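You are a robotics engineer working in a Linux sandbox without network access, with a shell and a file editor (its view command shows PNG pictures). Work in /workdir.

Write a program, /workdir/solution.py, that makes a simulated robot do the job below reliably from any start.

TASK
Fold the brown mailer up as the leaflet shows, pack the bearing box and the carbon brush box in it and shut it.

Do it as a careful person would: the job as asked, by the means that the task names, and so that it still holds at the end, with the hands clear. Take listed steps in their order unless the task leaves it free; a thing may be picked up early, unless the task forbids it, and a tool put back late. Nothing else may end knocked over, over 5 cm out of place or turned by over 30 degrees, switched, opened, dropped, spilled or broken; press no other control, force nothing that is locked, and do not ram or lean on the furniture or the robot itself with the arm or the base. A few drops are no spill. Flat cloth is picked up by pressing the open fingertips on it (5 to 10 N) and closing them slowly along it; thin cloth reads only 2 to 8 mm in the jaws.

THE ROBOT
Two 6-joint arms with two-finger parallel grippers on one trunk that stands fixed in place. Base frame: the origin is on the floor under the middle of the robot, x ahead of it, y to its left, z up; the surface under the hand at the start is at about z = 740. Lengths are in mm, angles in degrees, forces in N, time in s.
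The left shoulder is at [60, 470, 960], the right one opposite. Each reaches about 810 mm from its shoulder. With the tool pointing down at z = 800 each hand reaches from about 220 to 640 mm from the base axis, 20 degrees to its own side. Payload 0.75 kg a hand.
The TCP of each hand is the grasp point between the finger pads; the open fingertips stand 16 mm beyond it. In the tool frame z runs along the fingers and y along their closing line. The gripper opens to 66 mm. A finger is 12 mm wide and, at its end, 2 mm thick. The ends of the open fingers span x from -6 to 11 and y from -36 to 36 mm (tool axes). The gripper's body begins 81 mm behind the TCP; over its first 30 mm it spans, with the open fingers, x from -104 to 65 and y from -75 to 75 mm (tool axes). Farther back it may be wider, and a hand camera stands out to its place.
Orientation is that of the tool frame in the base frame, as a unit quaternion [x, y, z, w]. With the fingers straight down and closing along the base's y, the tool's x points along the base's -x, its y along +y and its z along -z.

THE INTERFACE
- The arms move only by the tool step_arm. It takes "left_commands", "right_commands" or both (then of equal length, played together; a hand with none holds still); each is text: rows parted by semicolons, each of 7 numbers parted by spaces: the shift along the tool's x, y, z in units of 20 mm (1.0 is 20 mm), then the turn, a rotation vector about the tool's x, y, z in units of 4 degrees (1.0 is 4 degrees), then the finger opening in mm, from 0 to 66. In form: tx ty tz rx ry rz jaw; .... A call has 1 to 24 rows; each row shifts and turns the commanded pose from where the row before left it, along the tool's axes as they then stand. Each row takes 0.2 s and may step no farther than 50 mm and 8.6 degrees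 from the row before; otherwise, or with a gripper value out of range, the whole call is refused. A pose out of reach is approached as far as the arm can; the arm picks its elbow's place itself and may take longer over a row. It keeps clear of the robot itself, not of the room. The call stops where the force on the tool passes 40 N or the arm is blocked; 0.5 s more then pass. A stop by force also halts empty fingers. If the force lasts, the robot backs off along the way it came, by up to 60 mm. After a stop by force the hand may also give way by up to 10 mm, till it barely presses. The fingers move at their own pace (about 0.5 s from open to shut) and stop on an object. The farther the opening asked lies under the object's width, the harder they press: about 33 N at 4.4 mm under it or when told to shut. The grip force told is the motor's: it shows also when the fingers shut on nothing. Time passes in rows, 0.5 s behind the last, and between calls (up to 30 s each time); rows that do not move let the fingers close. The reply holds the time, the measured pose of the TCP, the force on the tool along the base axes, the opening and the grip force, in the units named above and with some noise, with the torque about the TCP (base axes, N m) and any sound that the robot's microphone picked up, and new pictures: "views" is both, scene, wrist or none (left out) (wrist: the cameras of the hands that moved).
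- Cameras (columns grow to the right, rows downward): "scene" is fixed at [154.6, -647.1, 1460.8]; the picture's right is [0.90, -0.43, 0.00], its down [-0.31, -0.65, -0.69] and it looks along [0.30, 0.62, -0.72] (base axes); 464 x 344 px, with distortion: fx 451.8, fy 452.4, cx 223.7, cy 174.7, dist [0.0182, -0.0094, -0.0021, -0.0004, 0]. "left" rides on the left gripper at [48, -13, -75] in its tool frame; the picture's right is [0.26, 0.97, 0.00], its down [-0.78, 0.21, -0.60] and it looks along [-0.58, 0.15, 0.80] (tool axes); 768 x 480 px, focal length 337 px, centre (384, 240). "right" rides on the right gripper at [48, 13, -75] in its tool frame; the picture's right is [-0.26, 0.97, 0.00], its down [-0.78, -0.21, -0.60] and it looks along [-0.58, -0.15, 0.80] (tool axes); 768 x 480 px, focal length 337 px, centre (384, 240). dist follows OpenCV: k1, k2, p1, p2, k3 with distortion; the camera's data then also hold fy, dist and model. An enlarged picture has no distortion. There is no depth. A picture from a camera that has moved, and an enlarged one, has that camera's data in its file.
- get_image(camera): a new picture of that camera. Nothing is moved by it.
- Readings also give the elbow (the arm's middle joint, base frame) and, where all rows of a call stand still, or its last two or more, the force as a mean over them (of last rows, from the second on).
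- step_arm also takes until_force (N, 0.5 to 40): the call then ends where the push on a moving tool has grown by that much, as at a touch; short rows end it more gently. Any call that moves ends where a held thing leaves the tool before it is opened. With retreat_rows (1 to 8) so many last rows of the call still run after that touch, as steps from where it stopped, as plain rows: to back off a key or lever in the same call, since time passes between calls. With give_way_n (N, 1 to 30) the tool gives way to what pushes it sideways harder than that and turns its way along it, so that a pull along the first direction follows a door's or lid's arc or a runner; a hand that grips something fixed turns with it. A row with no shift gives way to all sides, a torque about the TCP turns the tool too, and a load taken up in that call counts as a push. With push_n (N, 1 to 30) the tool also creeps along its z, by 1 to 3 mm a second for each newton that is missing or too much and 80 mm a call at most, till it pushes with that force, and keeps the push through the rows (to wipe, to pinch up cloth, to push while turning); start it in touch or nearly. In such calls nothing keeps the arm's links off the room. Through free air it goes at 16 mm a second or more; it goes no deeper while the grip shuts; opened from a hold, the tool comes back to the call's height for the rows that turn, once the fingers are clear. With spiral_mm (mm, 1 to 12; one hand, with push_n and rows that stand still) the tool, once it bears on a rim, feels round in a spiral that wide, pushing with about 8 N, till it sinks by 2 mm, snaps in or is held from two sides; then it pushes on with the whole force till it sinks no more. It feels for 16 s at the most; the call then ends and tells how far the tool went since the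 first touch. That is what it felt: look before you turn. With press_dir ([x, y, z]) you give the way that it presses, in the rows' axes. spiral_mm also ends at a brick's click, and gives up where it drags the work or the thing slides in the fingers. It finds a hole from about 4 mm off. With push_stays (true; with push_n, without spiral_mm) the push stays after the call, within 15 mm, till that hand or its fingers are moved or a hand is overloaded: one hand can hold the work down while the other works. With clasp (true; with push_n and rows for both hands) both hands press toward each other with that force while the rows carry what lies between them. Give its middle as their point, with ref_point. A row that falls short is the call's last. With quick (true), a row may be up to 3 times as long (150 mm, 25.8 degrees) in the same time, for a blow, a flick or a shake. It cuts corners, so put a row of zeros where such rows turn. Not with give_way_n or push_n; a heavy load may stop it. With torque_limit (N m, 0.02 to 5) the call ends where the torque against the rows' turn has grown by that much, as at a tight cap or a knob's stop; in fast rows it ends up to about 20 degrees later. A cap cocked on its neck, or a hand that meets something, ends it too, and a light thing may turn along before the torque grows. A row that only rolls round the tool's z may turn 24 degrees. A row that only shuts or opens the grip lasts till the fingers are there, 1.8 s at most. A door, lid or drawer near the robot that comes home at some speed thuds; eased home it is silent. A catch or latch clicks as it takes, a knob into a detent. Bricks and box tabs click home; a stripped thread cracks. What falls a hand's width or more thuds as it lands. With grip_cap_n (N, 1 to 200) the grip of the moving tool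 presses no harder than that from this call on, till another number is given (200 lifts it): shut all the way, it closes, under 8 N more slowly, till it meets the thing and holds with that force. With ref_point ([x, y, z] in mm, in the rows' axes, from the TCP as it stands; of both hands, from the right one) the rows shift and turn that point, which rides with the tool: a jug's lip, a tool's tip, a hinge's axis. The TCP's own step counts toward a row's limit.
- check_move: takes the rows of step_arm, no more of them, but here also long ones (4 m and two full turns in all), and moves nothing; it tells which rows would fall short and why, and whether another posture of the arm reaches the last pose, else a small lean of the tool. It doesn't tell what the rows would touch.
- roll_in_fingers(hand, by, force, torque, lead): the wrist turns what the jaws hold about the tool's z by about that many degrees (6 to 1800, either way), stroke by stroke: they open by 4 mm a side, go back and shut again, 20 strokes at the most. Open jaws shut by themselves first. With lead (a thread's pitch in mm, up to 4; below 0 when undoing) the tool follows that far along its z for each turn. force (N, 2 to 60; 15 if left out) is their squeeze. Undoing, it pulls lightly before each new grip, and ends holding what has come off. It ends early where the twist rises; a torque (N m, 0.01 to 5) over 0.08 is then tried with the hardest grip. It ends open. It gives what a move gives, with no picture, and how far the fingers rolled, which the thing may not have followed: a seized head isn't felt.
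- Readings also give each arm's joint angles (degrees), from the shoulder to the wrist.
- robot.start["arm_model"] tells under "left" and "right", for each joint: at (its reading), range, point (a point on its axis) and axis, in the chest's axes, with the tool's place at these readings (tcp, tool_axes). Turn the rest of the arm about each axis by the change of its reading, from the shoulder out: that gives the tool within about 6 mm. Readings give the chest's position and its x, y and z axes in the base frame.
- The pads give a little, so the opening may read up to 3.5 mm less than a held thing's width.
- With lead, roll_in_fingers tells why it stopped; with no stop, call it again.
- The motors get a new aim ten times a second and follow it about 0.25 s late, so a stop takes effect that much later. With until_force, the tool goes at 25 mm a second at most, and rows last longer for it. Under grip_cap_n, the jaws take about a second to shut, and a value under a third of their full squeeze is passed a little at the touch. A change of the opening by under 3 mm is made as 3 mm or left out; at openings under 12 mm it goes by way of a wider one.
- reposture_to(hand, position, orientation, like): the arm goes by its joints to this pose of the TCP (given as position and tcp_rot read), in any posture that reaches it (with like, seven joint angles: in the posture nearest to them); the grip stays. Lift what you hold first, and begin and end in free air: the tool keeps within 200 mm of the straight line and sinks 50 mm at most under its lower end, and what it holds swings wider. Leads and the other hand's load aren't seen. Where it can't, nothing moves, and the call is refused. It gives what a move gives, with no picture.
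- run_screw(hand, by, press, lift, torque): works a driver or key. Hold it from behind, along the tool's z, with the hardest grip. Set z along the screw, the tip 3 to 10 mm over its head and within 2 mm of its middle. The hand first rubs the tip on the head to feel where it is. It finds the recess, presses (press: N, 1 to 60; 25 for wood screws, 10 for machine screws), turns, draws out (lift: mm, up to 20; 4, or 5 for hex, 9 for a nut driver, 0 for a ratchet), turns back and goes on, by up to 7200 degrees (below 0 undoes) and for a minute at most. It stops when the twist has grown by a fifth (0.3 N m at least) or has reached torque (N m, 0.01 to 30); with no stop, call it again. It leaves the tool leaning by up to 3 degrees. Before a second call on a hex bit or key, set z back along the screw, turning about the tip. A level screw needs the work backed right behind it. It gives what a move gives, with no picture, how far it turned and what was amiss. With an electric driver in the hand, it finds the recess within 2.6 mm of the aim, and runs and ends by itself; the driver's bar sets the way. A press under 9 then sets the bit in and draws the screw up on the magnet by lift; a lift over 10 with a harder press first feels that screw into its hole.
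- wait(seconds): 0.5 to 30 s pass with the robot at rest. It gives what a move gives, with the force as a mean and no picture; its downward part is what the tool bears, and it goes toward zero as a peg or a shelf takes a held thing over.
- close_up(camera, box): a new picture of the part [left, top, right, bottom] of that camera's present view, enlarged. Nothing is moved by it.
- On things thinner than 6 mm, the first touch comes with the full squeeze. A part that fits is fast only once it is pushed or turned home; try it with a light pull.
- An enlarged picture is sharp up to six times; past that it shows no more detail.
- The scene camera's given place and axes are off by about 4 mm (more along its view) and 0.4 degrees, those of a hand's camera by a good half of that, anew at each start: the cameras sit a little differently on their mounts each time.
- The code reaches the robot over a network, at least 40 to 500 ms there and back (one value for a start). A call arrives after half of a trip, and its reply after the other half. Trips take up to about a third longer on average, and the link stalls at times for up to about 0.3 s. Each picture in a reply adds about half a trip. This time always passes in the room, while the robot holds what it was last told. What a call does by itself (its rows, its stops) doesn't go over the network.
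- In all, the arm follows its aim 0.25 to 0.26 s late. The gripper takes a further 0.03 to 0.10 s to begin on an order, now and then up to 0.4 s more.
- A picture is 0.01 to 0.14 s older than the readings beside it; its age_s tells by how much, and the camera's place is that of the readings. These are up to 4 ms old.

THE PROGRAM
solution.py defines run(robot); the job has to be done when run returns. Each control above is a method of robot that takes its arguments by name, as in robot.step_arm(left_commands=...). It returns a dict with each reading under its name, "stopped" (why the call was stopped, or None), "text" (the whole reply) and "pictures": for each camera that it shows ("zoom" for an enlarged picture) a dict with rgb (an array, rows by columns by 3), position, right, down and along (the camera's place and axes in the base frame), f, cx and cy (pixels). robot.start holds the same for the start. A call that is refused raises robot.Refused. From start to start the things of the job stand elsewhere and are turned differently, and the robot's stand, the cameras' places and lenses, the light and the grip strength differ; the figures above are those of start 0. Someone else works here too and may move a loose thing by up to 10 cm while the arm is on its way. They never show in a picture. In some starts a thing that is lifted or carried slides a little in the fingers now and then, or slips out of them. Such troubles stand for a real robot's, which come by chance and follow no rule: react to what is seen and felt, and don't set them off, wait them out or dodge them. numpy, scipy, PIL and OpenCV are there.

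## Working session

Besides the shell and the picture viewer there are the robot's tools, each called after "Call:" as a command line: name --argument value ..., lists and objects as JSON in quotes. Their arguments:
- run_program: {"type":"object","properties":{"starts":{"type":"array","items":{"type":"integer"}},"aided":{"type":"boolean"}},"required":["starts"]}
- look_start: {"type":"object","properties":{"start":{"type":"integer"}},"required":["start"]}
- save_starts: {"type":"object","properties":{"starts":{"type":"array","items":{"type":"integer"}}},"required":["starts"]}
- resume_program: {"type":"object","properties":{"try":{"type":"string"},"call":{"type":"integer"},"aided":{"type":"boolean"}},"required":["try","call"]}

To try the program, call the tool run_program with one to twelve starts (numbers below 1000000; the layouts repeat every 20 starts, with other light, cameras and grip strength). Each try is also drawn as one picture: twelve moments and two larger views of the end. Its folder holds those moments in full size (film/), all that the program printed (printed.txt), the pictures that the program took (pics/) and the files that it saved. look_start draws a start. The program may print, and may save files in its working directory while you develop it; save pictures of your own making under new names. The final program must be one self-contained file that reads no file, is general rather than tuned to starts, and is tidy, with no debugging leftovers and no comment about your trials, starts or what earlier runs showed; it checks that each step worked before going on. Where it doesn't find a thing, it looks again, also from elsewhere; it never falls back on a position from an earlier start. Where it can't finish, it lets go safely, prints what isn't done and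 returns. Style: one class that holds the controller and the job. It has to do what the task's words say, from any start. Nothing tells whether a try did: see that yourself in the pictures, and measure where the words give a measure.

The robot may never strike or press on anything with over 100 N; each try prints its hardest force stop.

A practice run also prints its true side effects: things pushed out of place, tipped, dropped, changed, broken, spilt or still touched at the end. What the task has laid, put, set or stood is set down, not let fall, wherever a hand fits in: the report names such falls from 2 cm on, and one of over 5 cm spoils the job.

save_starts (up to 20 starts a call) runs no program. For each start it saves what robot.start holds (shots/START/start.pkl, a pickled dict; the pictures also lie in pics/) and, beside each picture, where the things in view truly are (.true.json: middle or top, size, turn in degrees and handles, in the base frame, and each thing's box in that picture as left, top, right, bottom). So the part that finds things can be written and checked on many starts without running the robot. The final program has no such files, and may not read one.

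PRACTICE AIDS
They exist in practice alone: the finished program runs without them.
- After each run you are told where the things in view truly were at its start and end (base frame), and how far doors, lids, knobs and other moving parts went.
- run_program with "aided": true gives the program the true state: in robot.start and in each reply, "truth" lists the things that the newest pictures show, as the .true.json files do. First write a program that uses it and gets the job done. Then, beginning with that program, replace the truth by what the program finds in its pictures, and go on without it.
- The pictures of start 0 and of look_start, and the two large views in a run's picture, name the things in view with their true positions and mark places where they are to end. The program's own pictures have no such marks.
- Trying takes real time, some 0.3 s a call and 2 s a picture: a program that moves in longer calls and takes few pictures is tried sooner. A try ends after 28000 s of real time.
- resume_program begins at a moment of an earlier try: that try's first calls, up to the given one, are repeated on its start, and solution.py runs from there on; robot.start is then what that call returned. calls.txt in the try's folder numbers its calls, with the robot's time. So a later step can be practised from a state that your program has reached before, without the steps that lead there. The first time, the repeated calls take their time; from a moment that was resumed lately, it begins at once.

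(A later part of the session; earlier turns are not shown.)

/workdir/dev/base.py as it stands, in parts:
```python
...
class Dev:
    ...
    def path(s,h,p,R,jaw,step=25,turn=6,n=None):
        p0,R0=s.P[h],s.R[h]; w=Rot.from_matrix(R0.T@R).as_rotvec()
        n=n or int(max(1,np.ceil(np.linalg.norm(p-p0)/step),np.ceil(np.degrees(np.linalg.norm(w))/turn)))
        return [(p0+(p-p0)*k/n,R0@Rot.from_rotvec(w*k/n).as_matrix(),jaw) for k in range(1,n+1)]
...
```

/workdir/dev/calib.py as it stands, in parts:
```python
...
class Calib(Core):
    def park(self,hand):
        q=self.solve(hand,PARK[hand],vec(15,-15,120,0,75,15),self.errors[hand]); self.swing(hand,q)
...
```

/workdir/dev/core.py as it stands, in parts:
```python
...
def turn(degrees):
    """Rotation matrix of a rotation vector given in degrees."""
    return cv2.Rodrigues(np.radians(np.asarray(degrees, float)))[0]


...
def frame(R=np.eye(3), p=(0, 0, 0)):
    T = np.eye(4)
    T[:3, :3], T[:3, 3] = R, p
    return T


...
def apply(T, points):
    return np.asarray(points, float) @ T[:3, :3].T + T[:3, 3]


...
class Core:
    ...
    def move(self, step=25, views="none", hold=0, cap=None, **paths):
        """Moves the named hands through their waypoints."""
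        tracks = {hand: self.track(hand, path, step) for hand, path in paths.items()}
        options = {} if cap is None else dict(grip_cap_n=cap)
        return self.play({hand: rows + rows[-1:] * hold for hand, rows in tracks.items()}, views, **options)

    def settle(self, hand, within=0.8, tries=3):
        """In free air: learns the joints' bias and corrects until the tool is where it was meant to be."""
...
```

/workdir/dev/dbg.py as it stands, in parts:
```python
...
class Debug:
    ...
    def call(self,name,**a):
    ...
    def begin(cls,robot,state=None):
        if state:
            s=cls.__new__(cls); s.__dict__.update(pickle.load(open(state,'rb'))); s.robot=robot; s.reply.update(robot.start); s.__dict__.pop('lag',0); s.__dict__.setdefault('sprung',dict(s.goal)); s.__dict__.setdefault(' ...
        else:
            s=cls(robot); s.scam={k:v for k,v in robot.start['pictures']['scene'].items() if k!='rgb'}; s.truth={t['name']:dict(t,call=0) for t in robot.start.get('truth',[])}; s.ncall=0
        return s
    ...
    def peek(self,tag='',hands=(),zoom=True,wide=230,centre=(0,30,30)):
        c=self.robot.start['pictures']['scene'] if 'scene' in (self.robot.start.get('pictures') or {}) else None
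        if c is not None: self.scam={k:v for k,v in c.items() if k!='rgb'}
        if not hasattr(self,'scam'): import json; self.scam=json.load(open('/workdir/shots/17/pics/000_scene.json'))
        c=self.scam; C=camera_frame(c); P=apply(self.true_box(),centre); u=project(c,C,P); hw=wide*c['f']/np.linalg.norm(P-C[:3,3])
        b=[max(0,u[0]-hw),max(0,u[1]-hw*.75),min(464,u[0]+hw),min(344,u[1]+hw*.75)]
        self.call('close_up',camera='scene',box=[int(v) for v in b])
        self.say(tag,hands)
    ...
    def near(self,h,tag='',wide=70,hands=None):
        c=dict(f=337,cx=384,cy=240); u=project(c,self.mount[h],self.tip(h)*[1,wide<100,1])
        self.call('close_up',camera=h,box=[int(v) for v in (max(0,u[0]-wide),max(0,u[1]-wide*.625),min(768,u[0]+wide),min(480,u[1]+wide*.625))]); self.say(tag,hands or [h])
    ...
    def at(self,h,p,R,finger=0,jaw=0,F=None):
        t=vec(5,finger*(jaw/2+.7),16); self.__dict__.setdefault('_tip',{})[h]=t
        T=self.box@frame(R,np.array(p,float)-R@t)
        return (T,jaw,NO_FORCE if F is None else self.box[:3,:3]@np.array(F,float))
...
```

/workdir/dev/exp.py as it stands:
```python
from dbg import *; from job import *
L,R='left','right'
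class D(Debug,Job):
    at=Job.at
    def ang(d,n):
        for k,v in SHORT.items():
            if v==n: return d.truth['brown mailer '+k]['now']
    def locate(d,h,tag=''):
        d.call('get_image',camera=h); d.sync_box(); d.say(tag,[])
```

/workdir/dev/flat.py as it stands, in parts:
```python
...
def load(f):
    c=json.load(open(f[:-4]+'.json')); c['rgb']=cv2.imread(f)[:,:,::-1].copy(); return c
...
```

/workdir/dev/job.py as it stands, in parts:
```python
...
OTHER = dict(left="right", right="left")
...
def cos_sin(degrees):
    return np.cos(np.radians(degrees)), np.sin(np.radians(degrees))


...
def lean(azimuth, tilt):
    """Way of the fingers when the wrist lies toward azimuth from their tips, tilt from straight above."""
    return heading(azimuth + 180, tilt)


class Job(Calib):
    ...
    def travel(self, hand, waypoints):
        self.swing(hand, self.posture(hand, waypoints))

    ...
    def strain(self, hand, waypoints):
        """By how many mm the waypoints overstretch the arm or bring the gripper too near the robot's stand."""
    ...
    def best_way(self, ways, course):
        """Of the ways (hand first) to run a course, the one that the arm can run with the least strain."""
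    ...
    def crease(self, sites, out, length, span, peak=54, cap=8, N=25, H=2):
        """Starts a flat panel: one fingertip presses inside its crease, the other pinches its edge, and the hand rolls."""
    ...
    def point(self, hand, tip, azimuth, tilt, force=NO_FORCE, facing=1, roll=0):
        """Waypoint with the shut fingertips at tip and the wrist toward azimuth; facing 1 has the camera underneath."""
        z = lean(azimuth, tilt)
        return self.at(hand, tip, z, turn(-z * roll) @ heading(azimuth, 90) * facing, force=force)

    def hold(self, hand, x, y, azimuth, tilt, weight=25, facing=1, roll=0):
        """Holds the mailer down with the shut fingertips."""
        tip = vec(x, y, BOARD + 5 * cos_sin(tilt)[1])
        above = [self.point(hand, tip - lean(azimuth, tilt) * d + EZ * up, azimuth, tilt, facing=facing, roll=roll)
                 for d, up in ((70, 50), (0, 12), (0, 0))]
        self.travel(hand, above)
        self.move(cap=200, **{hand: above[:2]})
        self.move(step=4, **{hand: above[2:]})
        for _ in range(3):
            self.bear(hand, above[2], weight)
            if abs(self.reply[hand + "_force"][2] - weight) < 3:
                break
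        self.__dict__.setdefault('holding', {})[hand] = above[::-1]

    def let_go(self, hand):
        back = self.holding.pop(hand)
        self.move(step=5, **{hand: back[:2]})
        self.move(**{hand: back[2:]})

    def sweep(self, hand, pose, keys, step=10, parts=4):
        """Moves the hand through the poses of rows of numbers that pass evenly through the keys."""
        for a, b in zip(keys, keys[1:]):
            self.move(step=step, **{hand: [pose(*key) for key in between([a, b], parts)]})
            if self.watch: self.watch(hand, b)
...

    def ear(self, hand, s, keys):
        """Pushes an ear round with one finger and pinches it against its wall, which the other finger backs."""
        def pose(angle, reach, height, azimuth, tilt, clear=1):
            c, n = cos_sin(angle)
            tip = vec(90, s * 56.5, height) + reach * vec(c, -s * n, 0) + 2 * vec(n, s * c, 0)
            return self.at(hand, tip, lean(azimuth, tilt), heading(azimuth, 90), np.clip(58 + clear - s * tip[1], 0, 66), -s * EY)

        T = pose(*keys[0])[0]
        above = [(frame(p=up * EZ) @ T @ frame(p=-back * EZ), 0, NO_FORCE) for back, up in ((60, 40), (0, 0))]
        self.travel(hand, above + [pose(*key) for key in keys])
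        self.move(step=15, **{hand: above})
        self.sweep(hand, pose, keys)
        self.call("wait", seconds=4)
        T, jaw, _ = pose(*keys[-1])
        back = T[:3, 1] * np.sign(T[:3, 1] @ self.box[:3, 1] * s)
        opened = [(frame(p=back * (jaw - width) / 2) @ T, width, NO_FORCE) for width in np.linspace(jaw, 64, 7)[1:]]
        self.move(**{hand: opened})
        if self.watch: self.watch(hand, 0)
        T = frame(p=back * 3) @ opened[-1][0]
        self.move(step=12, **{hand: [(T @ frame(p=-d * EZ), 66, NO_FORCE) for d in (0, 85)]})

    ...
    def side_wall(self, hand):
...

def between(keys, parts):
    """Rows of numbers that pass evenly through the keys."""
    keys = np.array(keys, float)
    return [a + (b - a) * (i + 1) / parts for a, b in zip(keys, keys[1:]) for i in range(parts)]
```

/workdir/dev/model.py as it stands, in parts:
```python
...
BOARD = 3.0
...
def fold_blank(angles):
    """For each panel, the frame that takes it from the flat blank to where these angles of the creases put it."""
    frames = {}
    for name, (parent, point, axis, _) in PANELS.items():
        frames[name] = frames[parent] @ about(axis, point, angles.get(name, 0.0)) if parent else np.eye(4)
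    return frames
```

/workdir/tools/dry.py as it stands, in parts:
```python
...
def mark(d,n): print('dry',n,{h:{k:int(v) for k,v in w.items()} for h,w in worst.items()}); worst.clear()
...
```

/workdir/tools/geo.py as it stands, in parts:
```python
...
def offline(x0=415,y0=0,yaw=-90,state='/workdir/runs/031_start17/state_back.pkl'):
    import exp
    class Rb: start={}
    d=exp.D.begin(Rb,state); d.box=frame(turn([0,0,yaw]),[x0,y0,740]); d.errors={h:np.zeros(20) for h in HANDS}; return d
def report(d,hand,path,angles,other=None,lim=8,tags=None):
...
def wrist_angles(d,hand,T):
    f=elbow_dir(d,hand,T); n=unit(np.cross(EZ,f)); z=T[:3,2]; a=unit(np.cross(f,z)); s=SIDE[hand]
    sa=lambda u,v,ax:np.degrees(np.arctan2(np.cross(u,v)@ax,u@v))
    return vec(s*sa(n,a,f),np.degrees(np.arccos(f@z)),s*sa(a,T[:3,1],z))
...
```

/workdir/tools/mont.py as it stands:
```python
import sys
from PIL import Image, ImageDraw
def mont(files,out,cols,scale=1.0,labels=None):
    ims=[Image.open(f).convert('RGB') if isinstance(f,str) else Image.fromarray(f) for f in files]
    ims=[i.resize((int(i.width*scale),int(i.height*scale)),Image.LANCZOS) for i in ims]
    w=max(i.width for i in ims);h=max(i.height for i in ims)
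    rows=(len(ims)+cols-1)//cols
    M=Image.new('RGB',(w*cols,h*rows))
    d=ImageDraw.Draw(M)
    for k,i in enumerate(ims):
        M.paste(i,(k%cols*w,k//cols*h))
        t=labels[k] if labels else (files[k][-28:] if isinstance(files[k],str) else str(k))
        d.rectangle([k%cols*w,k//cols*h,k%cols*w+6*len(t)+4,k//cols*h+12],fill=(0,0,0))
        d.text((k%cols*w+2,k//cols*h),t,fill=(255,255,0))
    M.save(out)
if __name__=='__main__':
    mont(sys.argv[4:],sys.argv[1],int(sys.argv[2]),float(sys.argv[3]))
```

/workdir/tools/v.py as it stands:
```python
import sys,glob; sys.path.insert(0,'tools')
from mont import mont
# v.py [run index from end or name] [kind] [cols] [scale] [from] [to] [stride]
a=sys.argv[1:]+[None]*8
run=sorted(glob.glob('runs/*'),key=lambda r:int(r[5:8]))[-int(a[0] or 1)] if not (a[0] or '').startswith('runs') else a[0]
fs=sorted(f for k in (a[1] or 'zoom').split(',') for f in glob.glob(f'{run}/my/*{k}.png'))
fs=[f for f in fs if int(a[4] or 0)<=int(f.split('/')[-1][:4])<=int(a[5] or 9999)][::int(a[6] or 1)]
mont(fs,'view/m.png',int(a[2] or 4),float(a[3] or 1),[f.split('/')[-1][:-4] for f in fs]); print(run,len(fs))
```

Call:
resume_program --try "056_start17" --call 363 --aided true

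```text
start 17: the program ran to its end; ended at 687 s after 44 calls; force stops 0; side effects: none; picture: runs/057_start17/film.png
truly, at the start (base frame, mm): brown mailer middle [345.0, 23.0, 741.0], turned -87.0 degrees; bearing box middle [443.0, 352.0, 749.0], turned 171.0 degrees; brown mailer inside top [349.0, 24.0, 743.0], turned -87.0 degrees; carbon brush box middle [431.0, -275.0, 748.0], turned 22.0 degrees; brown mailer right outer wall middle [352.0, -97.0, 741.0], turned to -0.0 degrees (shut 90.0, open 0.0); brown mailer right wall top middle [354.0, -128.0, 741.0], turned to 0.0 degrees (shut 90.0, open 0.0); brown mailer right inner wall middle [356.0, -159.0, 741.0], turned to 0.0 degrees (shut 90.0, open 0.0); brown mailer right front ear middle [269.0, -96.0, 741.0], turned to -0.0 degrees (shut 90.0, open 0.0); brown mailer right back ear middle [434.0, -86.0, 741.0], turned to 0.0 degrees (shut 90.0, open 0.0); brown mailer front wall middle [262.0, 19.0, 741.0], turned to 0.0 degrees (shut 90.0, open 0.0); brown mailer back wall middle [429.0, 28.0, 741.0], turned to -0.0 degrees (shut 90.0, open 0.0); brown mailer left inner wall middle [335.0, 205.0, 741.0], turned to 0.0 degrees (shut 90.0, open 0.0); brown mailer right lid wing middle [518.0, -69.0, 741.0], turned to 0.0 degrees (shut 90.0, open 0.0); brown mailer left wall top middle [337.0, 175.0, 741.0], turned to 0.0 degrees (shut 90.0, open 0.0); brown mailer left back ear middle [421.0, 143.0, 741.0], turned to 0.0 degrees (shut 90.0, open 0.0); brown mailer left outer wall middle [338.0, 144.0, 741.0], turned to -0.0 degrees (shut 90.0, open 0.0)
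truly, at the end (base frame, mm): brown mailer middle [373.0, 10.0, 741.0], turned -86.0 degrees; bearing box middle [443.0, 352.0, 749.0], turned 171.0 degrees; brown mailer inside top [377.0, 10.0, 743.0], turned -86.0 degrees; carbon brush box middle [431.0, -275.0, 748.0], turned 22.0 degrees; black plug middle [310.0, -368.0, 770.0], turned -90.0 degrees; green plug middle [348.0, -368.0, 770.0], turned -90.0 degrees; brown plug middle [386.0, -368.0, 770.0], turned -90.0 degrees; blue plug middle [424.0, -368.0, 770.0], turned -90.0 degrees; folded work shorts middle [412.0, 587.0, 764.0], turned -89.0 degrees; brown mailer left inner wall middle [361.0, 189.0, 753.0], turned to 23.3 degrees (shut 90.0, open 0.0); folded work shorts middle [403.0, 582.0, 748.0], turned -91.0 degrees; brown mailer left lid wing middle [432.0, 116.0, 852.0], turned to 11.1 degrees (shut 90.0, open 0.0); brown mailer left wall top middle [363.0, 162.0, 742.0], turned to 0.4 degrees (shut 90.0, open 0.0); brown mailer right lid wing middle [449.0, -87.0, 852.0], turned to 1.2 degrees (shut 90.0, open 0.0); brown mailer left front ear middle [335.0, 97.0, 768.0], turned to 91.6 degrees (shut 90.0, open 0.0); brown mailer right wall top middle [379.0, -80.0, 797.0], turned to 79.5 degrees (shut 90.0, open 0.0)
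truly, parts that move: brown mailer right outer wall turns from 90 (shut) to 0 (open) degrees: -0 at the start, -0.1 to 90.7 on the way, 89.6 at the end; brown mailer right wall top turns from 90 (shut) to 0 (open) degrees: 0 at the start, 0 to 86.7 on the way, 79.5 at the end; brown mailer right inner wall turns from 90 (shut) to 0 (open) degrees: 0 at the start, 0 to 109.1 on the way, 99.6 at the end; brown mailer right front ear turns from 90 (shut) to 0 (open) degrees: -0 at the start, -22 to 157.2 on the way, 89.5 at the end; brown mailer right back ear turns from 90 (shut) to 0 (open) degrees: 0 at the start, -11.7 to 147.5 on the way, 89.5 at the end; brown mailer front wall turns from 90 (shut) to 0 (open) degrees: 0 at the start, 0 to 92.4 on the way, 89.7 at the end; brown mailer back wall turns from 90 (shut) to 0 (open) degrees: -0 at the start, -0 to 141.7 on the way, 83.4 at the end; brown mailer left inner wall turns from 90 (shut) to 0 (open) degrees: 0 at the start, 0 to 23.3 on the way, 23.3 at the end
378 (60, 8, 34, 16) ri30 ro65 rt3 box[373, 10, 741]-86  r:(123,-12,71) F(3,-2,1) w66/0
380 (90, 15, 42, 14) rbe91 rfe94 ri44 ro91 rt13 box[373, 10, 741]-86  r:(82,-13,69) F(9,-3,2) w65/0
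382 (90, 45, 42, 14) rfe96 ri49 rt46 box[373, 10, 741]-86  r:(77,-13,63) F(5,-3,7) w66/0
384 (90, 75, 42, 14) rbe89 rfe91 ri52 ro87 rt80 box[373, 11, 741]-86  r:(76,-13,53) F(-2,-1,9) w66/0
386 (90, 90, 42, 16) ri63 rt84 box[373, 11, 741]-86  r:(77,-12,47) F(-4,-1,9) w66/0
388 (90, 90, 50, 36) ri68 box[373, 11, 741]-86  r:(67,-12,26) F(3,-3,2) w45/1
390 (90, 80, 75, 38) ri78 rt87 box[373, 11, 741]-86  r:(73,-11,22) F(3,-4,2) w28/1
392 (90, 75, 95, 38) ri82 rt84 box[373, 11, 741]-86  r:(74,-12,22) F(-3,-1,-0) w18/4
394 (90, 90, 90, 36) ri105 ro90 rt70 box[373, 11, 741]-86  r:(81,-12,23) F(0,-1,5) w12/8
396 7 ri109 box[373, 11, 741]-86  r:(82,-12,23) F(-5,5,11) w10/9
398 6 ri102 rt79 box[373, 11, 741]-86  r:(82,-12,21) F(-4,4,10) w9/12
400 3  box[373, 11, 741]-86  r:(82,-12,21) F(-8,6,14) w9/16
405 side ri100 box[373, 10, 741]-86 
MARK sideright call 407
```

```bash
cd /workdir && python - <<'E'
import pickle
f=open('runs/057_start17/log.pkl','rb')
while True:
    try: r=pickle.load(f)
    except EOFError: break
    if r['n'] in(391,393,395,397,399,401): 
        print(r['n'],r['name'],[k for k in r['reply'] if not k.startswith(('left','right'))]); 
        if r['n']==397: print(r['reply']['text'])
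    if r['n']==405:
        for t in r['reply']['truth']: print({k:v for k,v in t.items() if k not in('box',)})
E
python tools/v.py 1 zoom 3 0.6 384 400 2; ls runs/057_start17/my | grep png | tail -3
```

```text
391 step_arm ['stopped', 'text', 'time_s', 'chest position', 'chest axes', 'truth']
393 step_arm ['stopped', 'text', 'time_s', 'chest position', 'chest axes', 'truth']
395 step_arm ['stopped', 'text', 'time_s', 'chest position', 'chest axes', 'truth']
397 step_arm ['stopped', 'text', 'time_s', 'chest position', 'chest axes', 'truth']
time_s: 670.8
left_position: [341.9, 43.7, 754.8]
left_tcp_rot: [-0.696, 0.699, -0.151, -0.067]
left_force: [3.2, -5.2, 23.8]
left_mean force: [3.48, -5.47, 23.96]
left_torque: [-0.17, -0.08, 0.04]
left_grip_width: 0.0
left_finger_force: 16.4
left_joint angles: [54.7, 39.0, 0.0, 95.8, 10.3, 27.1, 136.0]
left_elbow: [195.9, 277.9, 1154.9]
right_position: [364.2, -73.0, 776.1]
right_tcp_rot: [0.999, 0.042, 0.027, 0.004]
right_force: [3.9, 4.4, 10.2]
right_mean force: [5.57, 5.49, 11.49]
right_torque: [0.17, -0.2, -0.03]
right_grip_width: 8.8
right_finger_force: 12.0
right_joint angles: [53.6, 42.1, 0.0, 81.8, -3.4, 54.6, -129.4]
right_elbow: [206.0, -272.1, 1143.1]
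right joints allow a turn about the tool's z of: [300.0, -40.0]
chest position: [-0.1, -0.2, 960.0]
chest axes: [[1.0, 0.0, 0.0002], [0.0, 1.0, 0.0], [-0.0002, 0.0, 1.0]]
399 step_arm ['stopped', 'text', 'time_s', 'chest position', 'chest axes', 'truth']
401 step_arm ['stopped', 'text', 'time_s', 'chest position', 'chest axes', 'truth']
{'name': 'brown mailer', 'centre': [373.0, 10.0, 741.0], 'size': [186.0, 113.0, 3.0], 'yaw': -86.0, 'tilt': 0, 'foot_top_z': [740.0, 743.0]}
{'name': 'bearing box', 'centre': [443.0, 352.0, 749.0], 'size': [52.0, 52.0, 18.0], 'yaw': 171.0, 'tilt': 0, 'foot_top_z': [740.0, 758.0]}
{'name': 'brown mailer inside', 'top': [377.0, 10.0, 743.0], 'size': [142.0, 86.0], 'yaw': -86.0}
{'name': 'carbon brush box', 'centre': [431.0, -275.0, 748.0], 'size': [85.0, 42.0, 17.0], 'yaw': 22.0, 'tilt': 0, 'foot_top_z': [740.0, 757.0]}
{'name': 'brown mailer right wall top', 'centre': [379.0, -80.0, 797.0], 'moves': 'turns', 'axis': [-1.0, -0.07, 0.0], 'pivot': [379.0, -84.0, 797.0], 'now': 79.5, 'shut_open': [90.0, 0.0]}
{'name': 'brown mailer right lid wing', 'centre': [449.0, -87.0, 852.0], 'handles': [[451.0, -105.0, 864.0]], 'moves': 'turns', 'axis': [-0.13, -0.01, -0.99], 'pivot': [448.0, -67.0, 849.0], 'now': 1.2, 'shut_open': [90.0, 0.0]}
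{'name': 'brown mailer right inner wall', 'centre': [378.0, -76.0, 771.0], 'handles': [[378.0, -76.0, 751.0]], 'moves': 'turns', 'axis': [-1.0, -0.07, 0.0], 'pivot': [378.0, -77.0, 798.0], 'now': 99.6, 'shut_open': [90.0, 0.0]}
{'name': 'brown mailer right outer wall', 'centre': [379.0, -83.0, 769.0], 'moves': 'turns', 'axis': [-1.0, -0.07, 0.0], 'pivot': [379.0, -83.0, 741.0], 'now': 89.6, 'shut_open': [90.0, 0.0]}
{'name': 'brown mailer right back ear', 'centre': [413.0, -78.0, 770.0], 'handles': [[394.0, -79.0, 769.0]], 'moves': 'turns', 'axis': [-0.12, -0.01, -0.99], 'pivot': [438.0, -76.0, 770.0], 'now': 89.5, 'shut_open': [90.0, 0.0]}
{'name': 'brown mailer left lid wing', 'centre': [432.0, 116.0, 852.0], 'handles': [[429.0, 133.0, 865.0]], 'moves': 'turns', 'axis': [0.13, 0.01, 0.99], 'pivot': [437.0, 96.0, 849.0], 'now': 11.1, 'shut_open': [90.0, 0.0]}
{'name': 'brown mailer left front ear', 'centre': [335.0, 97.0, 768.0], 'handles': [[355.0, 98.0, 764.0]], 'moves': 'turns', 'axis': [0.0, 0.0, -1.0], 'pivot': [310.0, 96.0, 770.0], 'now': 91.6, 'shut_open': [90.0, 0.0]}
{'name': 'brown mailer lid', 'centre': [443.0, 15.0, 851.0], 'moves': 'turns', 'axis': [0.07, -1.0, 0.0], 'pivot': [436.0, 14.0, 796.0], 'now': -0.8, 'shut_open': [90.0, 0.0]}
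{'name': 'brown mailer left back ear', 'centre': [402.0, 102.0, 770.0], 'handles': [[382.0, 101.0, 769.0]], 'moves': 'turns', 'axis': [0.12, 0.01, 0.99], 'pivot': [427.0, 104.0, 770.0], 'now': 90.1, 'shut_open': [90.0, 0.0]}
{'name': 'brown mailer front wall', 'centre': [316.0, 6.0, 769.0], 'moves': 'turns', 'axis': [-0.07, 1.0, 0.0], 'pivot': [316.0, 6.0, 741.0], 'now': 89.7, 'shut_open': [90.0, 0.0]}
{'name': 'brown mailer tuck flap', 'centre': [453.0, 15.0, 929.0], 'handles': [[455.0, 15.0, 945.0]], 'moves': 'turns', 'axis': [0.07, -1.0, 0.0], 'pivot': [450.0, 15.0, 905.0], 'now': -0.0, 'shut_open': [90.0, 0.0]}
{'name': 'brown mailer back wall', 'centre': [432.0, 14.0, 769.0], 'moves': 'turns', 'axis': [0.07, -1.0, 0.0], 'pivot': [429.0, 14.0, 741.0], 'now': 83.4, 'shut_open': [90.0, 0.0]}
runs/057_start17 5
0398_zoom.png
0400_zoom.png
0405_right.png
```

View /workdir/runs/057_start17/my/0405_right.png

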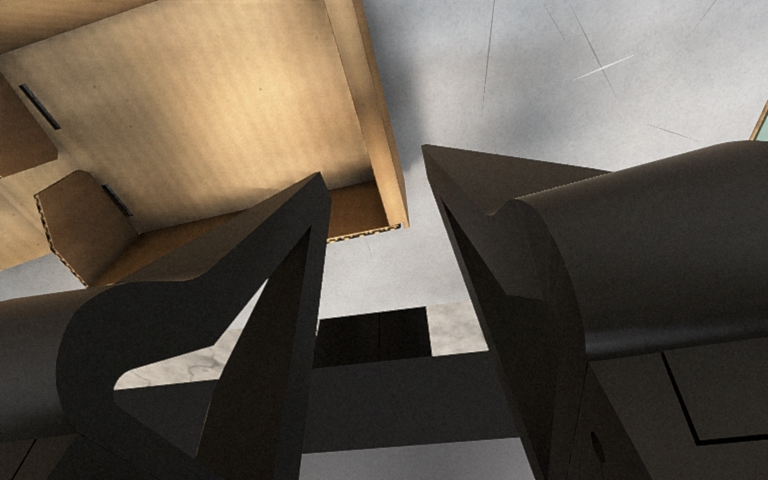

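```bash
cd /workdir
cat > solution.py <<'E'
import sys; sys.path.insert(0,'/workdir/dev')
from exp import *
def run(robot):
    d=D.begin(robot,'/workdir/runs/057_start17/state_sideright.pkl')
    h=R
    P=lambda z,f=0:d.at(h,vec(87.5,-11,z),lean(0,0),EY,0,force=-f*EZ)
    d.travel(h,[P(130),P(58)]); d.move(**{h:[P(66)]}); d.settle(h)
    for f in 3,8,14,20,26,31:
        d.move(step=3,hold=1,**{h:[P(58,f)]}); d.peek(f,[h]); print(d.ang('rt'),d.ang('ri'),d.ang('ro'))
    d.move(step=5,**{h:[P(66)]}); d.move(**{h:[P(130)]}); d.locate(h); print(d.ang('rt'),d.ang('ri'),d.ang('ro')); d.park(h); d.mark('pressed')
    d.watch=lambda h,k: d.peek(str(k if np.isscalar(k) else k[1:5]),[h]) if np.isscalar(k) or (k[0]<0 and k[3]>42) else 0
    d.side_wall(L); d.locate(L,'side'); d.park(R); d.park(L); d.mark('sideleft')
E
python tools/dry.py
```

```text
79.5 99.6 89.6
79.5 99.6 89.6
79.5 99.6 89.6
79.5 99.6 89.6
79.5 99.6 89.6
79.5 99.6 89.6
79.5 99.6 89.6
dry pressed {'right': {'q5': 59, 'q6': 128, 'q4': 3, 'strain': -48, 'apart': 336}}
dry sideleft {'right': {'q5': 30, 'q6': 131, 'q4': 14, 'strain': -67, 'apart': 37}, 'left': {'q5': 28, 'q6': 141, 'q4': 18, 'strain': -31, 'apart': 14}}
```

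Call:
resume_program --try "057_start17" --call 407 --aided true

```text
start 17: the program ran to its end; ended at 779 s after 60 calls; force stops 0; side effects: none; picture: runs/058_start17/film.png
truly, at the start (base frame, mm): brown mailer middle [345.0, 23.0, 741.0], turned -87.0 degrees; bearing box middle [443.0, 352.0, 749.0], turned 171.0 degrees; brown mailer inside top [349.0, 24.0, 743.0], turned -87.0 degrees; carbon brush box middle [431.0, -275.0, 748.0], turned 22.0 degrees; brown mailer right outer wall middle [352.0, -97.0, 741.0], turned to -0.0 degrees (shut 90.0, open 0.0); brown mailer right wall top middle [354.0, -128.0, 741.0], turned to 0.0 degrees (shut 90.0, open 0.0); brown mailer right inner wall middle [356.0, -159.0, 741.0], turned to 0.0 degrees (shut 90.0, open 0.0); brown mailer right front ear middle [269.0, -96.0, 741.0], turned to -0.0 degrees (shut 90.0, open 0.0); brown mailer right back ear middle [434.0, -86.0, 741.0], turned to 0.0 degrees (shut 90.0, open 0.0); brown mailer front wall middle [262.0, 19.0, 741.0], turned to 0.0 degrees (shut 90.0, open 0.0); brown mailer back wall middle [429.0, 28.0, 741.0], turned to -0.0 degrees (shut 90.0, open 0.0); brown mailer left inner wall middle [335.0, 205.0, 741.0], turned to 0.0 degrees (shut 90.0, open 0.0); brown mailer right lid wing middle [518.0, -69.0, 741.0], turned to 0.0 degrees (shut 90.0, open 0.0); brown mailer left wall top middle [337.0, 175.0, 741.0], turned to 0.0 degrees (shut 90.0, open 0.0); brown mailer left back ear middle [421.0, 143.0, 741.0], turned to 0.0 degrees (shut 90.0, open 0.0); brown mailer left outer wall middle [338.0, 144.0, 741.0], turned to -0.0 degrees (shut 90.0, open 0.0)
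truly, at the end (base frame, mm): brown mailer middle [369.0, 6.0, 741.0], turned -86.0 degrees; bearing box middle [443.0, 352.0, 749.0], turned 171.0 degrees; brown mailer inside top [373.0, 6.0, 743.0], turned -86.0 degrees; carbon brush box middle [431.0, -275.0, 748.0], turned 22.0 degrees; black plug middle [310.0, -368.0, 770.0], turned -90.0 degrees; green plug middle [348.0, -368.0, 770.0], turned -90.0 degrees; brown plug middle [386.0, -368.0, 770.0], turned -90.0 degrees; blue plug middle [424.0, -368.0, 770.0], turned -90.0 degrees; folded work shorts middle [412.0, 587.0, 764.0], turned -89.0 degrees; folded work shorts middle [403.0, 582.0, 748.0], turned -91.0 degrees; brown mailer left lid wing middle [420.0, 111.0, 853.0], turned to 10.5 degrees (shut 90.0, open 0.0); brown mailer right lid wing middle [437.0, -92.0, 853.0], turned to 1.1 degrees (shut 90.0, open 0.0); brown mailer left wall top middle [363.0, 96.0, 797.0], turned to 79.5 degrees (shut 90.0, open 0.0); brown mailer right wall top middle [375.0, -84.0, 796.0], turned to 93.5 degrees (shut 90.0, open 0.0); brown mailer left outer wall middle [363.0, 99.0, 769.0], turned to 89.6 degrees (shut 90.0, open 0.0); brown mailer left inner wall middle [364.0, 92.0, 771.0], turned to 99.6 degrees (shut 90.0, open 0.0)
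truly, parts that move: brown mailer right outer wall turns from 90 (shut) to 0 (open) degrees: -0 at the start, -0 to 90.7 on the way, 89.5 at the end; brown mailer right wall top turns from 90 (shut) to 0 (open) degrees: 0 at the start, 0 to 95.1 on the way, 93.5 at the end; brown mailer right inner wall turns from 90 (shut) to 0 (open) degrees: 0 at the start, 0 to 109.1 on the way, 85.7 at the end; brown mailer right front ear turns from 90 (shut) to 0 (open) degrees: -0 at the start, -0 to 96.4 on the way, 89.5 at the end; brown mailer right back ear turns from 90 (shut) to 0 (open) degrees: 0 at the start, 0 to 0 on the way, 0 at the end; brown mailer front wall turns from 90 (shut) to 0 (open) degrees: 0 at the start, 0 to 90 on the way, 89.8 at the end; brown mailer back wall turns from 90 (shut) to 0 (open) degrees: -0 at the start, -0 to 88.1 on the way, 87.9 at the end; brown mailer left inner wall turns from 90 (shut) to 0 (open) degrees: 0 at the start, 0 to 106.8 on the way, 99.6 at the end
413 SOUND click, click
414 3 B87 rt81 box[373, 10, 741]-86  r:(88,-12,59) F(-1,1,14) w0/17
80.6 98.5 90.4
416 8 ri98 box[373, 10, 741]-86  r:(87,-12,59) F(2,-1,14) w0/16
81.7 97.5 90.5
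418 14 ri96 rt84 box[373, 10, 741]-86  r:(87,-12,59) F(-3,3,16) w0/16
83.5 95.7 90.4
420 20 ri88 rt92 box[373, 10, 741]-86  r:(88,-12,58) F(-3,5,20) w0/16
92.3 88.2 89.5
422 26 ri86 rt95 box[373, 10, 742]-86 tilt1  r:(88,-12,57) F(-2,5,28) w0/16
95.0 85.5 89.6
424 31  box[373, 10, 743]-86 tilt1  r:(88,-12,57) F(-3,6,35) w0/16
95.1 85.4 89.5
427   box[371, 7, 742]-86 
95.1 85.4 89.5
MARK pressed call 428
448 (90, 90, 50, 36) lfe89 li63 lo88 lt86 box[370, 5, 741]-86  l:(-66,-10,29) F(-3,-2,2) w44/0
450 (90, 80, 75, 38) li72 lt90 box[370, 5, 741]-86  l:(-73,-10,23) F(-3,-2,3) w29/0
452 (90, 75, 95, 38) li77 lt87 box[370, 5, 741]-86  l:(-74,-11,23) F(3,-1,0) w19/5
454 (90, 90, 90, 36) li91 lt78 box[370, 5, 741]-86  l:(-80,-11,24) F(-1,-1,2) w16/13
456 7 li95 lt75 box[370, 5, 741]-86  l:(-80,-11,24) F(3,1,12) w14/21
458 6 li107 lo90 lt74 box[369, 5, 741]-86  l:(-82,-11,23) F(6,5,11) w9/11
460 3 li101 lt79 box[369, 5, 741]-86  l:(-83,-11,23) F(9,7,16) w9/16
465 side li100 box[369, 6, 741]-86 
MARK sideleft call 467
```

```bash
cd /workdir
python - <<'E'
import pickle
f=open('runs/058_start17/log.pkl','rb')
while True:
    try: r=pickle.load(f)
    except EOFError: break
    if r['n']==413: print({k:v for k,v in r['reply'].items() if not k.startswith(('left','right','text','truth'))})
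s=open('dev/job.py').read()
s=s.replace('''    def hold(self, hand, x, y, azimuth, tilt, weight=25, facing=1, roll=0):
        """Holds the mailer down with the shut fingertips."""
        tip = vec(x, y, BOARD + 5 * cos_sin(tilt)[1])''','''    def hold(self, hand, x, y, azimuth, tilt, weight=25, facing=1, roll=0, z=None):
        """Holds the mailer down with the shut fingertips."""
        tip = vec(x, y, BOARD + 5 * cos_sin(tilt)[1] if z is None else z)''')
s=s.replace("def ear(self, hand, s, keys):","def ear(self, hand, s, keys, root=90):").replace("tip = vec(90, s * 56.5, height) + reach","tip = vec(root, s * 56.5, height) + reach")
s=s.replace('''

def between(keys''','''
    def click(self, hand):
        """Presses on top of a rolled side wall till its tabs are home."""
        def pose(z, push=0):
            return self.at(hand, vec(87.5, -11, z), lean(0, 0), EY, 0, force=-push * EZ)

        self.travel(hand, [pose(130), pose(58)])
        self.move(**{hand: [pose(66)]})
        self.settle(hand)
        self.move(step=3, hold=2, **{hand: [pose(58, 3), pose(58, 20)]})
        self.move(step=5, **{hand: [pose(66)]})
        self.move(**{hand: [pose(130)]})

    def pack(self, hand, place, width, turns, spot):
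        """Takes a small box that stands at place and sets it down at a spot of the mailer's floor."""
        R = aim(lean(-90, 12), x=EY)
        grasp = frame(R, vec(0, 0, 6) - R @ TIP)

        def pose(base, up, jaw, ahead=0):
            return base @ frame(p=(0, ahead, up)) @ grasp, jaw, NO_FORCE

        target = self.box @ frame(p=(*spot, BOARD))

        def course(hand, quarter):
            start = place @ frame(turn(EZ * quarter))
            return [pose(start, 110, 66), pose(start, 0, 66)]

        way = self.best_way([(hand, quarter) for quarter in turns], course)
        print('pack', way)
        start = place @ frame(turn(EZ * way[1]))
        self.travel(hand, course(*way))
        self.move(**{hand: [pose(start, 30, 66)]})
        self.settle(hand)
        self.move(step=8, **{hand: [pose(start, 0, 66)]})
        self.move(cap=20, hold=5, **{hand: [pose(start, 0, 0)]})
        self.move(step=15, **{hand: [pose(start, 110, 0)]})
        if self.watch: self.watch(hand, 1)
        self.travel(hand, [pose(target, 110, 0, -40), pose(target, 0, 0)])
        self.move(**{hand: [pose(target, 65, 0)]})
        self.settle(hand)
        if self.watch: self.watch(hand, 2)
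        self.move(step=8, hold=1, **{hand: [pose(target, -1, 0)]})
        self.move(cap=200, hold=2, **{hand: [pose(target, 0, width + 7)]})
        self.move(step=12, **{hand: [pose(target, 65, width + 7), pose(target, 110, width + 7, -40)]})

    def tuck(self, hand, peak=112):
        """Takes the tuck flap loosely between the fingers, from the side, and turns it about its crease."""
        def pose(angle, lead, x, jaw):
            F = fold_blank({"back": 89, "tuck": angle})["tuck"]
            return self.at(hand, apply(F, [x, 221.1 + 26, 1.5]), lean(0, 90), turn(EX * lead) @ F[:3, :3] @ -EY, jaw)

        keys = [(0, 0, 140, 40), (0, 0, 58, 40), (0, 0, 58, 7), (10, 20, 58, 7), (40, 24, 58, 7), (80, 24, 58, 7), (peak, 24, 58, 7)]
        self.travel(hand, [pose(*key) for key in keys])
        self.sweep(hand, pose, keys)
        self.call("wait", seconds=3)
        self.sweep(hand, pose, [keys[-1], (65, 5, 58, 7), (62, 0, 58, 26), (62, 0, 140, 26)])

    def wing(self, hand):
        self.ear(hand, 1, [(-25, 36, 103, 0, 70, 4), (30, 36, 103, 0, 70, 4), (90, 35, 104, 0, 70, 8), (105, 33, 105, 0, 70, 8),
                           (120, 31, 106, 0, 70, 3), (150, 30, 106, 0, 70, -2)], 82)

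    def shut(self, hand):
        """One finger leads the lid down while the other bends the tuck flap in behind the front wall."""
        def pose(lid, behind, tilt, jaw, gap=0, back=0, down=0):
            F = fold_blank({"back": 89, "lid": lid})["lid"]
            return self.at(hand, apply(F, [-5, 221.1 - behind, -gap]), lean(-90, tilt), EX, jaw, EY, vec(0, back, -down))

        keys = [(0, 15, 0, 66, 6), (20, 15, 0, 66), (40, 17, 8, 66), (54, 22, 24, 66), (54, 22, 32, 45, 0, 2, 0), (56, 22, 32, 34, 0, 4, 1),
                (65, 22, 32, 34, 0, 4, 2), (72, 22, 32, 35, 0, 4, 3), (75, 22, 20, 55, 0, 0, 4), (84, 24, 5, 60, 0, 0, 5), (92, 25, 0, 60, 0, 0, 7)]
        T, jaw, _ = pose(*keys[0])
        above = [(frame(p=70 * EZ) @ T, jaw, NO_FORCE), (T, jaw, NO_FORCE)]
        self.travel(hand, above + [pose(*key) for key in keys])
        self.move(step=15, **{hand: above})
        self.sweep(hand, pose, keys, step=6)
        self.call("wait", seconds=6)
        self.sweep(hand, pose, [keys[-1], (92, 25, 0, 60, 15, 0, 0), (92, 25, 0, 60, 90, 0, 0)])


def between(keys''')
s=s.replace("""(0, 15, 0, 66, 6), (20, 15, 0, 66), (40, 17, 8, 66), (54, 22, 24, 66),""","""(0, 15, 0, 66, 6, 0, 0), (20, 15, 0, 66, 0, -2, 0), (40, 17, 8, 66, 0, -1, 1), (54, 22, 24, 66, 0, 0, 1),""")
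open('dev/job.py','w').write(s)
E
cat > solution.py <<'E'
import sys; sys.path.insert(0,'/workdir/dev')
from exp import *
def item(d,n,extra=0):
    t=d.truth[n]; return d.W@frame(turn([0,0,t['yaw']+extra]),[*t['centre'][:2],740])
def run(robot):
    d=D.begin(robot,'/workdir/runs/058_start17/state_sideleft.pkl')
    d.click(L); d.locate(L,'click'); d.park(L); d.mark('walls')
    d.watch=lambda h,k: d.near(h,k,wide=380)
    d.pack(L,item(d,'bearing box'),52,(0,90,180,270),(-27,0)); d.locate(L); d.park(L)
    d.pack(R,item(d,'carbon brush box'),42,(90,270),(34,4)); d.locate(R); d.park(R); d.mark('packed')
    print([(d.truth[n]['centre'],d.truth[n]['yaw']) for n in('bearing box','carbon brush box')])
    d.watch=lambda h,k: d.peek(str(k if np.isscalar(k) else k[0]),[h],centre=(0,30,90)) if np.isscalar(k) or k[0]>70 else 0
    d.hold(L,28,-14,-35,26,20,roll=194,z=22); d.tuck(R); d.wing(R); d.let_go(L); d.locate(L); d.park(L); d.park(R); d.mark('wingright')
    d.hold(R,34,-20,-35,26,20,roll=194,z=21); d.wing(L); d.let_go(R); d.locate(R); d.park(L); d.park(R); d.mark('wingleft')
    d.watch=lambda h,k: d.peek(str(k[:4]),[h],centre=(0,0,70))
    d.hold(L,90,0,0,45,18,roll=-90,z=59); d.shut(R); d.let_go(L); d.locate(R); d.park(L); d.park(R); d.mark('shut')
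E
python tools/dry.py
```

```text
{'stopped': None, 'time_s': 695.8, 'chest position': [-0.0, -0.2, 960.0], 'chest axes': [[1.0, 0.0, 0.0001], [0.0, 1.0, 0.0], [-0.0001, 0.0, 1.0]], 'heard': 'click, click'}
dry walls {'left': {'q5': 57, 'q6': 121, 'q4': 3, 'strain': -58, 'apart': 356}}
pack ('left', 0)
pack ('right', 270)
dry packed {'left': {'q5': 40, 'q6': 109, 'q4': 17, 'strain': -25, 'apart': 298}, 'right': {'q5': 22, 'q6': 169, 'q4': 16, 'strain': -26, 'apart': 290}}
[([443.0, 352.0, 749.0], 171.0), ([431.0, -275.0, 748.0], 22.0)]
dry wingright {'left': {'q5': 18, 'q6': 17, 'q4': 169, 'strain': -39, 'apart': 156}, 'right': {'q5': 55, 'q6': 137, 'q4': 96, 'strain': -91, 'apart': 76}}
dry wingleft {'right': {'q5': 16, 'q6': 163, 'q4': 3, 'strain': -44, 'apart': 165}, 'left': {'q5': 52, 'q6': 147, 'q4': 108, 'strain': -99, 'apart': 85}}Traceback (most recent call last):
  File "/workdir/tools/dry.py", line 22, in <module>
    runpy.run_path('/workdir/solution.py')['run'](Rb)
    ~~~~~~~~~~~~~~~~~~~~~~~~~~~~~~~~~~~~~~~~~~~~~^^^^
  File "/workdir/solution.py", line 16, in run
    d.hold(L,90,0,0,45,18,roll=-90,z=59); d.shut(R); d.let_go(L); d.locate(R); d.park(L); d.park(R); d.mark('shut')
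                                          ~~~~~~^^^
  File "/workdir/dev/job.py", line 397, in shut
    self.travel(hand, above + [pose(*key) for key in keys])
    ~~~~~~~~~~~^^^^^^^^^^^^^^^^^^^^^^^^^^^^^^^^^^^^^^^^^^^^
  File "/workdir/dev/job.py", line 60, in travel
    self.swing(hand, self.posture(hand, waypoints))
                     ~~~~~~~~~~~~^^^^^^^^^^^^^^^^^
  File "/workdir/dev/job.py", line 57, in posture
    raise Failed(f"the {hand} hand can't reach its work")
core.Failed: the right hand can't reach its work
```

```bash
cd /workdir && cat > /tmp/g2.py <<'E'
import sys; sys.path.insert(0,'/workdir/tools')
from geo import *
d=offline(372,6,-86)
keys = [(0, 15, 0, 66, 6, 0, 0), (20, 15, 0, 66, 0, -2, 0), (40, 17, 8, 66, 0, -1, 1), (54, 22, 24, 66, 0, 0, 1), (54, 22, 32, 45, 0, 2, 0), (56, 22, 32, 34, 0, 4, 1),
                (65, 22, 32, 34, 0, 4, 2), (72, 22, 32, 35, 0, 4, 3), (75, 22, 20, 55, 0, 0, 4), (84, 24, 5, 60, 0, 0, 5), (92, 25, 0, 60, 0, 0, 7)]
TK=[62,62,62,62,85,108,108,106,98,92,90]
base={'back':89,'front':90}
for h in HANDS: base.update({h+' outer':90,h+' top':90,h+' inner':90,h+' wing':88,h+' front ear':90,h+' back ear':90})
for hand,sx,side in (('right',1,0),('right',1,12),('right',-1,0),('left',1,0),('left',1,12)):
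    def pose(lid, behind, tilt, jaw, gap=0, back=0, down=0):
        F = fold_blank({"back": 89, "lid": lid})["lid"]
        return d.at(hand, apply(F, [-5, 221.1 - behind, -gap]), turn(EX*tilt)@lean(0, side), sx*EX, jaw, EY, vec(0, back, -down))
    other=d.point(OTHER[hand],vec(90,0,59),0,45,roll=-90)
    print(hand,sx,side,[wrist_angles(d,hand,pose(*k)[0]).round().astype(int).tolist() for k in keys[::2]],d.strain(hand,[pose(*k) for k in keys]))
    if hand=='right': report(d,hand,[pose(*k) for k in keys],[dict(base,lid=k[0],tuck=t) for k,t in zip(keys,TK)],other,4,[k[0] for k in keys])
for roll in 90,-90: report(d,'left',[d.point('left',vec(90,0,59),0,45,roll=roll)]*4,[dict(base,lid=l,tuck=70) for l in(0,30,50,70)])
E
python /tmp/g2.py
```

```text
right 1 0 [[0, 102, -39], [-7, 72, -30], [-37, 54, -4], [-37, 53, -3], [-22, 56, -14], [0, 68, -32]] 57.799709944271854
the right hand can't reach its work
0  hands64 
20  hands59 tip-lid:0
40  hands40 tip-lid:-0
54  hands44 tip-lid:0
54  hands47 tip-tuck:-1 fing-tuck:-1 tip-lid:-0
56  hands44 tip-tuck:-1 tip-lid:0
65  hands46 tip-lid:0 tip-tuck:3
72  hands41 tip-lid:-0
75  hands37 tip-lid:-0
84  hands21 tip-lid:-0
92  hands11 tip-lid:-0
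right 1 12 [[8, 77, -43], [0, 55, -35], [-39, 36, -2], [-41, 35, 0], [-19, 38, -17], [9, 51, -39]] 26.118260462513263
0 q[ 52  48  44   8  79 -43] R566 hands85 
20 q[ 55  41  58   8  72 -41] R541 hands84 tip-lid:-0 fing-lid:4
40 q[ 60  35  74   0  57 -35] R509 hands66 tip-lid:-1
54 q[ 67  32  88 -24  40 -14] R477 hands64 tip-lid:-1
54 q[ 68  33  90 -38  37  -2] R471 hands67 fing-tuck:-1 tip-tuck:-1 tip-lid:-0 fing-lid:4
56 q[ 68  33  90 -38  37  -3] R472 hands65 tip-tuck:-1 tip-lid:-0
65 q[ 69  33  91 -40  36   0] R469 hands67 tip-lid:-1 tip-tuck:2
72 q[ 69  34  92 -42  35   3] R467 hands69 tip-lid:-1
75 q[ 66  35  88 -19  39 -17] R478 hands56 tip-lid:-1
84 q[ 61  38  80   3  49 -35] R501 hands27 tip-lid:-1
92 q[ 60  41  77   8  53 -39] R510 hands16 tip-lid:-1
right -1 0 [[0, 99, 140], [-7, 71, 150], [-37, 53, 176], [-38, 52, 178], [-22, 54, 166], [0, 66, 148]] 50.08725104610198
the right hand can't reach its work
0  hands67 
20  hands64 tip-lid:0
40  hands50 tip-lid:0
54  hands48 tip-lid:-0
54  hands49 tip-tuck:-1 fing-tuck:-1 tip-lid:-0
56  hands47 tip-tuck:-1 tip-lid:0
65  hands51 tip-lid:0 tip-tuck:3
72  hands55 tip-lid:-0
75  hands52 tip-lid:-0
84  hands41 tip-lid:-0
92  hands38 tip-lid:-0
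left 1 0 [[0, 94, -32], [-8, 73, -22], [-36, 59, 2], [-37, 58, 3], [-22, 59, -7], [0, 67, -24]] 45.07092277000663
left 1 12 [[7, 72, -36], [-2, 54, -26], [-41, 41, 6], [-42, 40, 8], [-22, 40, -7], [7, 49, -30]] 10.274504261421725
0 q[ 37  28 117  88  32 144] R373 tip-lt:-0 tip-lo:0 tip-li:3 fing-lo:8
1 q[ 37  28 117  88  32 144] R373 tip-lt:-0 tip-lo:0 tip-li:3 tip-lw:7 fing-lo:8
2 q[ 37  28 117  88  32 144] R373 tip-lt:-0 tip-lo:0 tip-li:3 tip-lw:4 fing-lo:8
3 q[ 37  28 117  88  32 144] R373 tip-lt:-0 tip-lo:0 tip-li:3 tip-lw:5 fing-lo:8
0 q[ 36  29 115  85  33 -34] R380 tip-lt:-0 tip-lo:0 tip-li:3 fing-lo:8
1 q[ 36  29 115  85  33 -34] R380 tip-lt:-0 tip-lo:0 tip-li:3 tip-lw:7 fing-lo:8
2 q[ 36  29 115  85  33 -34] R380 tip-lt:-0 tip-lo:0 tip-li:3 tip-lw:4 fing-lo:8
3 q[ 36  29 115  85  33 -34] R380 tip-lt:-0 tip-lo:0 tip-li:3 tip-lw:5 fing-lo:8
```

```bash
cd /workdir && python - <<'E'
s=open('dev/job.py').read()
s=s.replace("""return self.at(hand, apply(F, [-5, 221.1 - behind, -gap]), lean(-90, tilt), EX, jaw, EY, vec(0, back, -down))""",
"""z = turn(EX * tilt) @ lean(0, np.interp(lid, (0, 54), (28, 15)))
            return self.at(hand, apply(F, [5, 221.1 - behind, -gap]), z, EX, jaw, EY, vec(0, back, -down))""")
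open('dev/job.py','w').write(s)
E
sed -i 's/d.hold(L,28,-14,-35,26,20,roll=194,z=22)/d.hold(L,28,-14,-25,22,20,roll=200,z=22)/; s/d.hold(R,34,-20,-35,26,20,roll=194,z=21)/d.hold(R,34,-20,-25,22,20,roll=200,z=21)/' solution.py; python tools/dry.py
```

```text
dry walls {'left': {'q5': 57, 'q6': 121, 'q4': 3, 'strain': -58, 'apart': 356}}
pack ('left', 0)
pack ('right', 270)
dry packed {'left': {'q5': 40, 'q6': 109, 'q4': 17, 'strain': -25, 'apart': 298}, 'right': {'q5': 22, 'q6': 169, 'q4': 16, 'strain': -26, 'apart': 290}}
[([443.0, 352.0, 749.0], 171.0), ([431.0, -275.0, 748.0], 22.0)]
dry wingright {'left': {'q5': 24, 'q6': 153, 'q4': 3, 'strain': -53, 'apart': 158}, 'right': {'q5': 55, 'q6': 137, 'q4': 96, 'strain': -91, 'apart': 77}}
dry wingleft {'right': {'q5': 24, 'q6': 140, 'q4': 9, 'strain': -59, 'apart': 165}, 'left': {'q5': 52, 'q6': 147, 'q4': 108, 'strain': -99, 'apart': 83}}
dry shut {'left': {'q5': 31, 'q6': 33, 'q4': 82, 'strain': -95, 'apart': 65}, 'right': {'q5': 28, 'q6': 54, 'q4': 48, 'strain': -17, 'apart': 26}}
```

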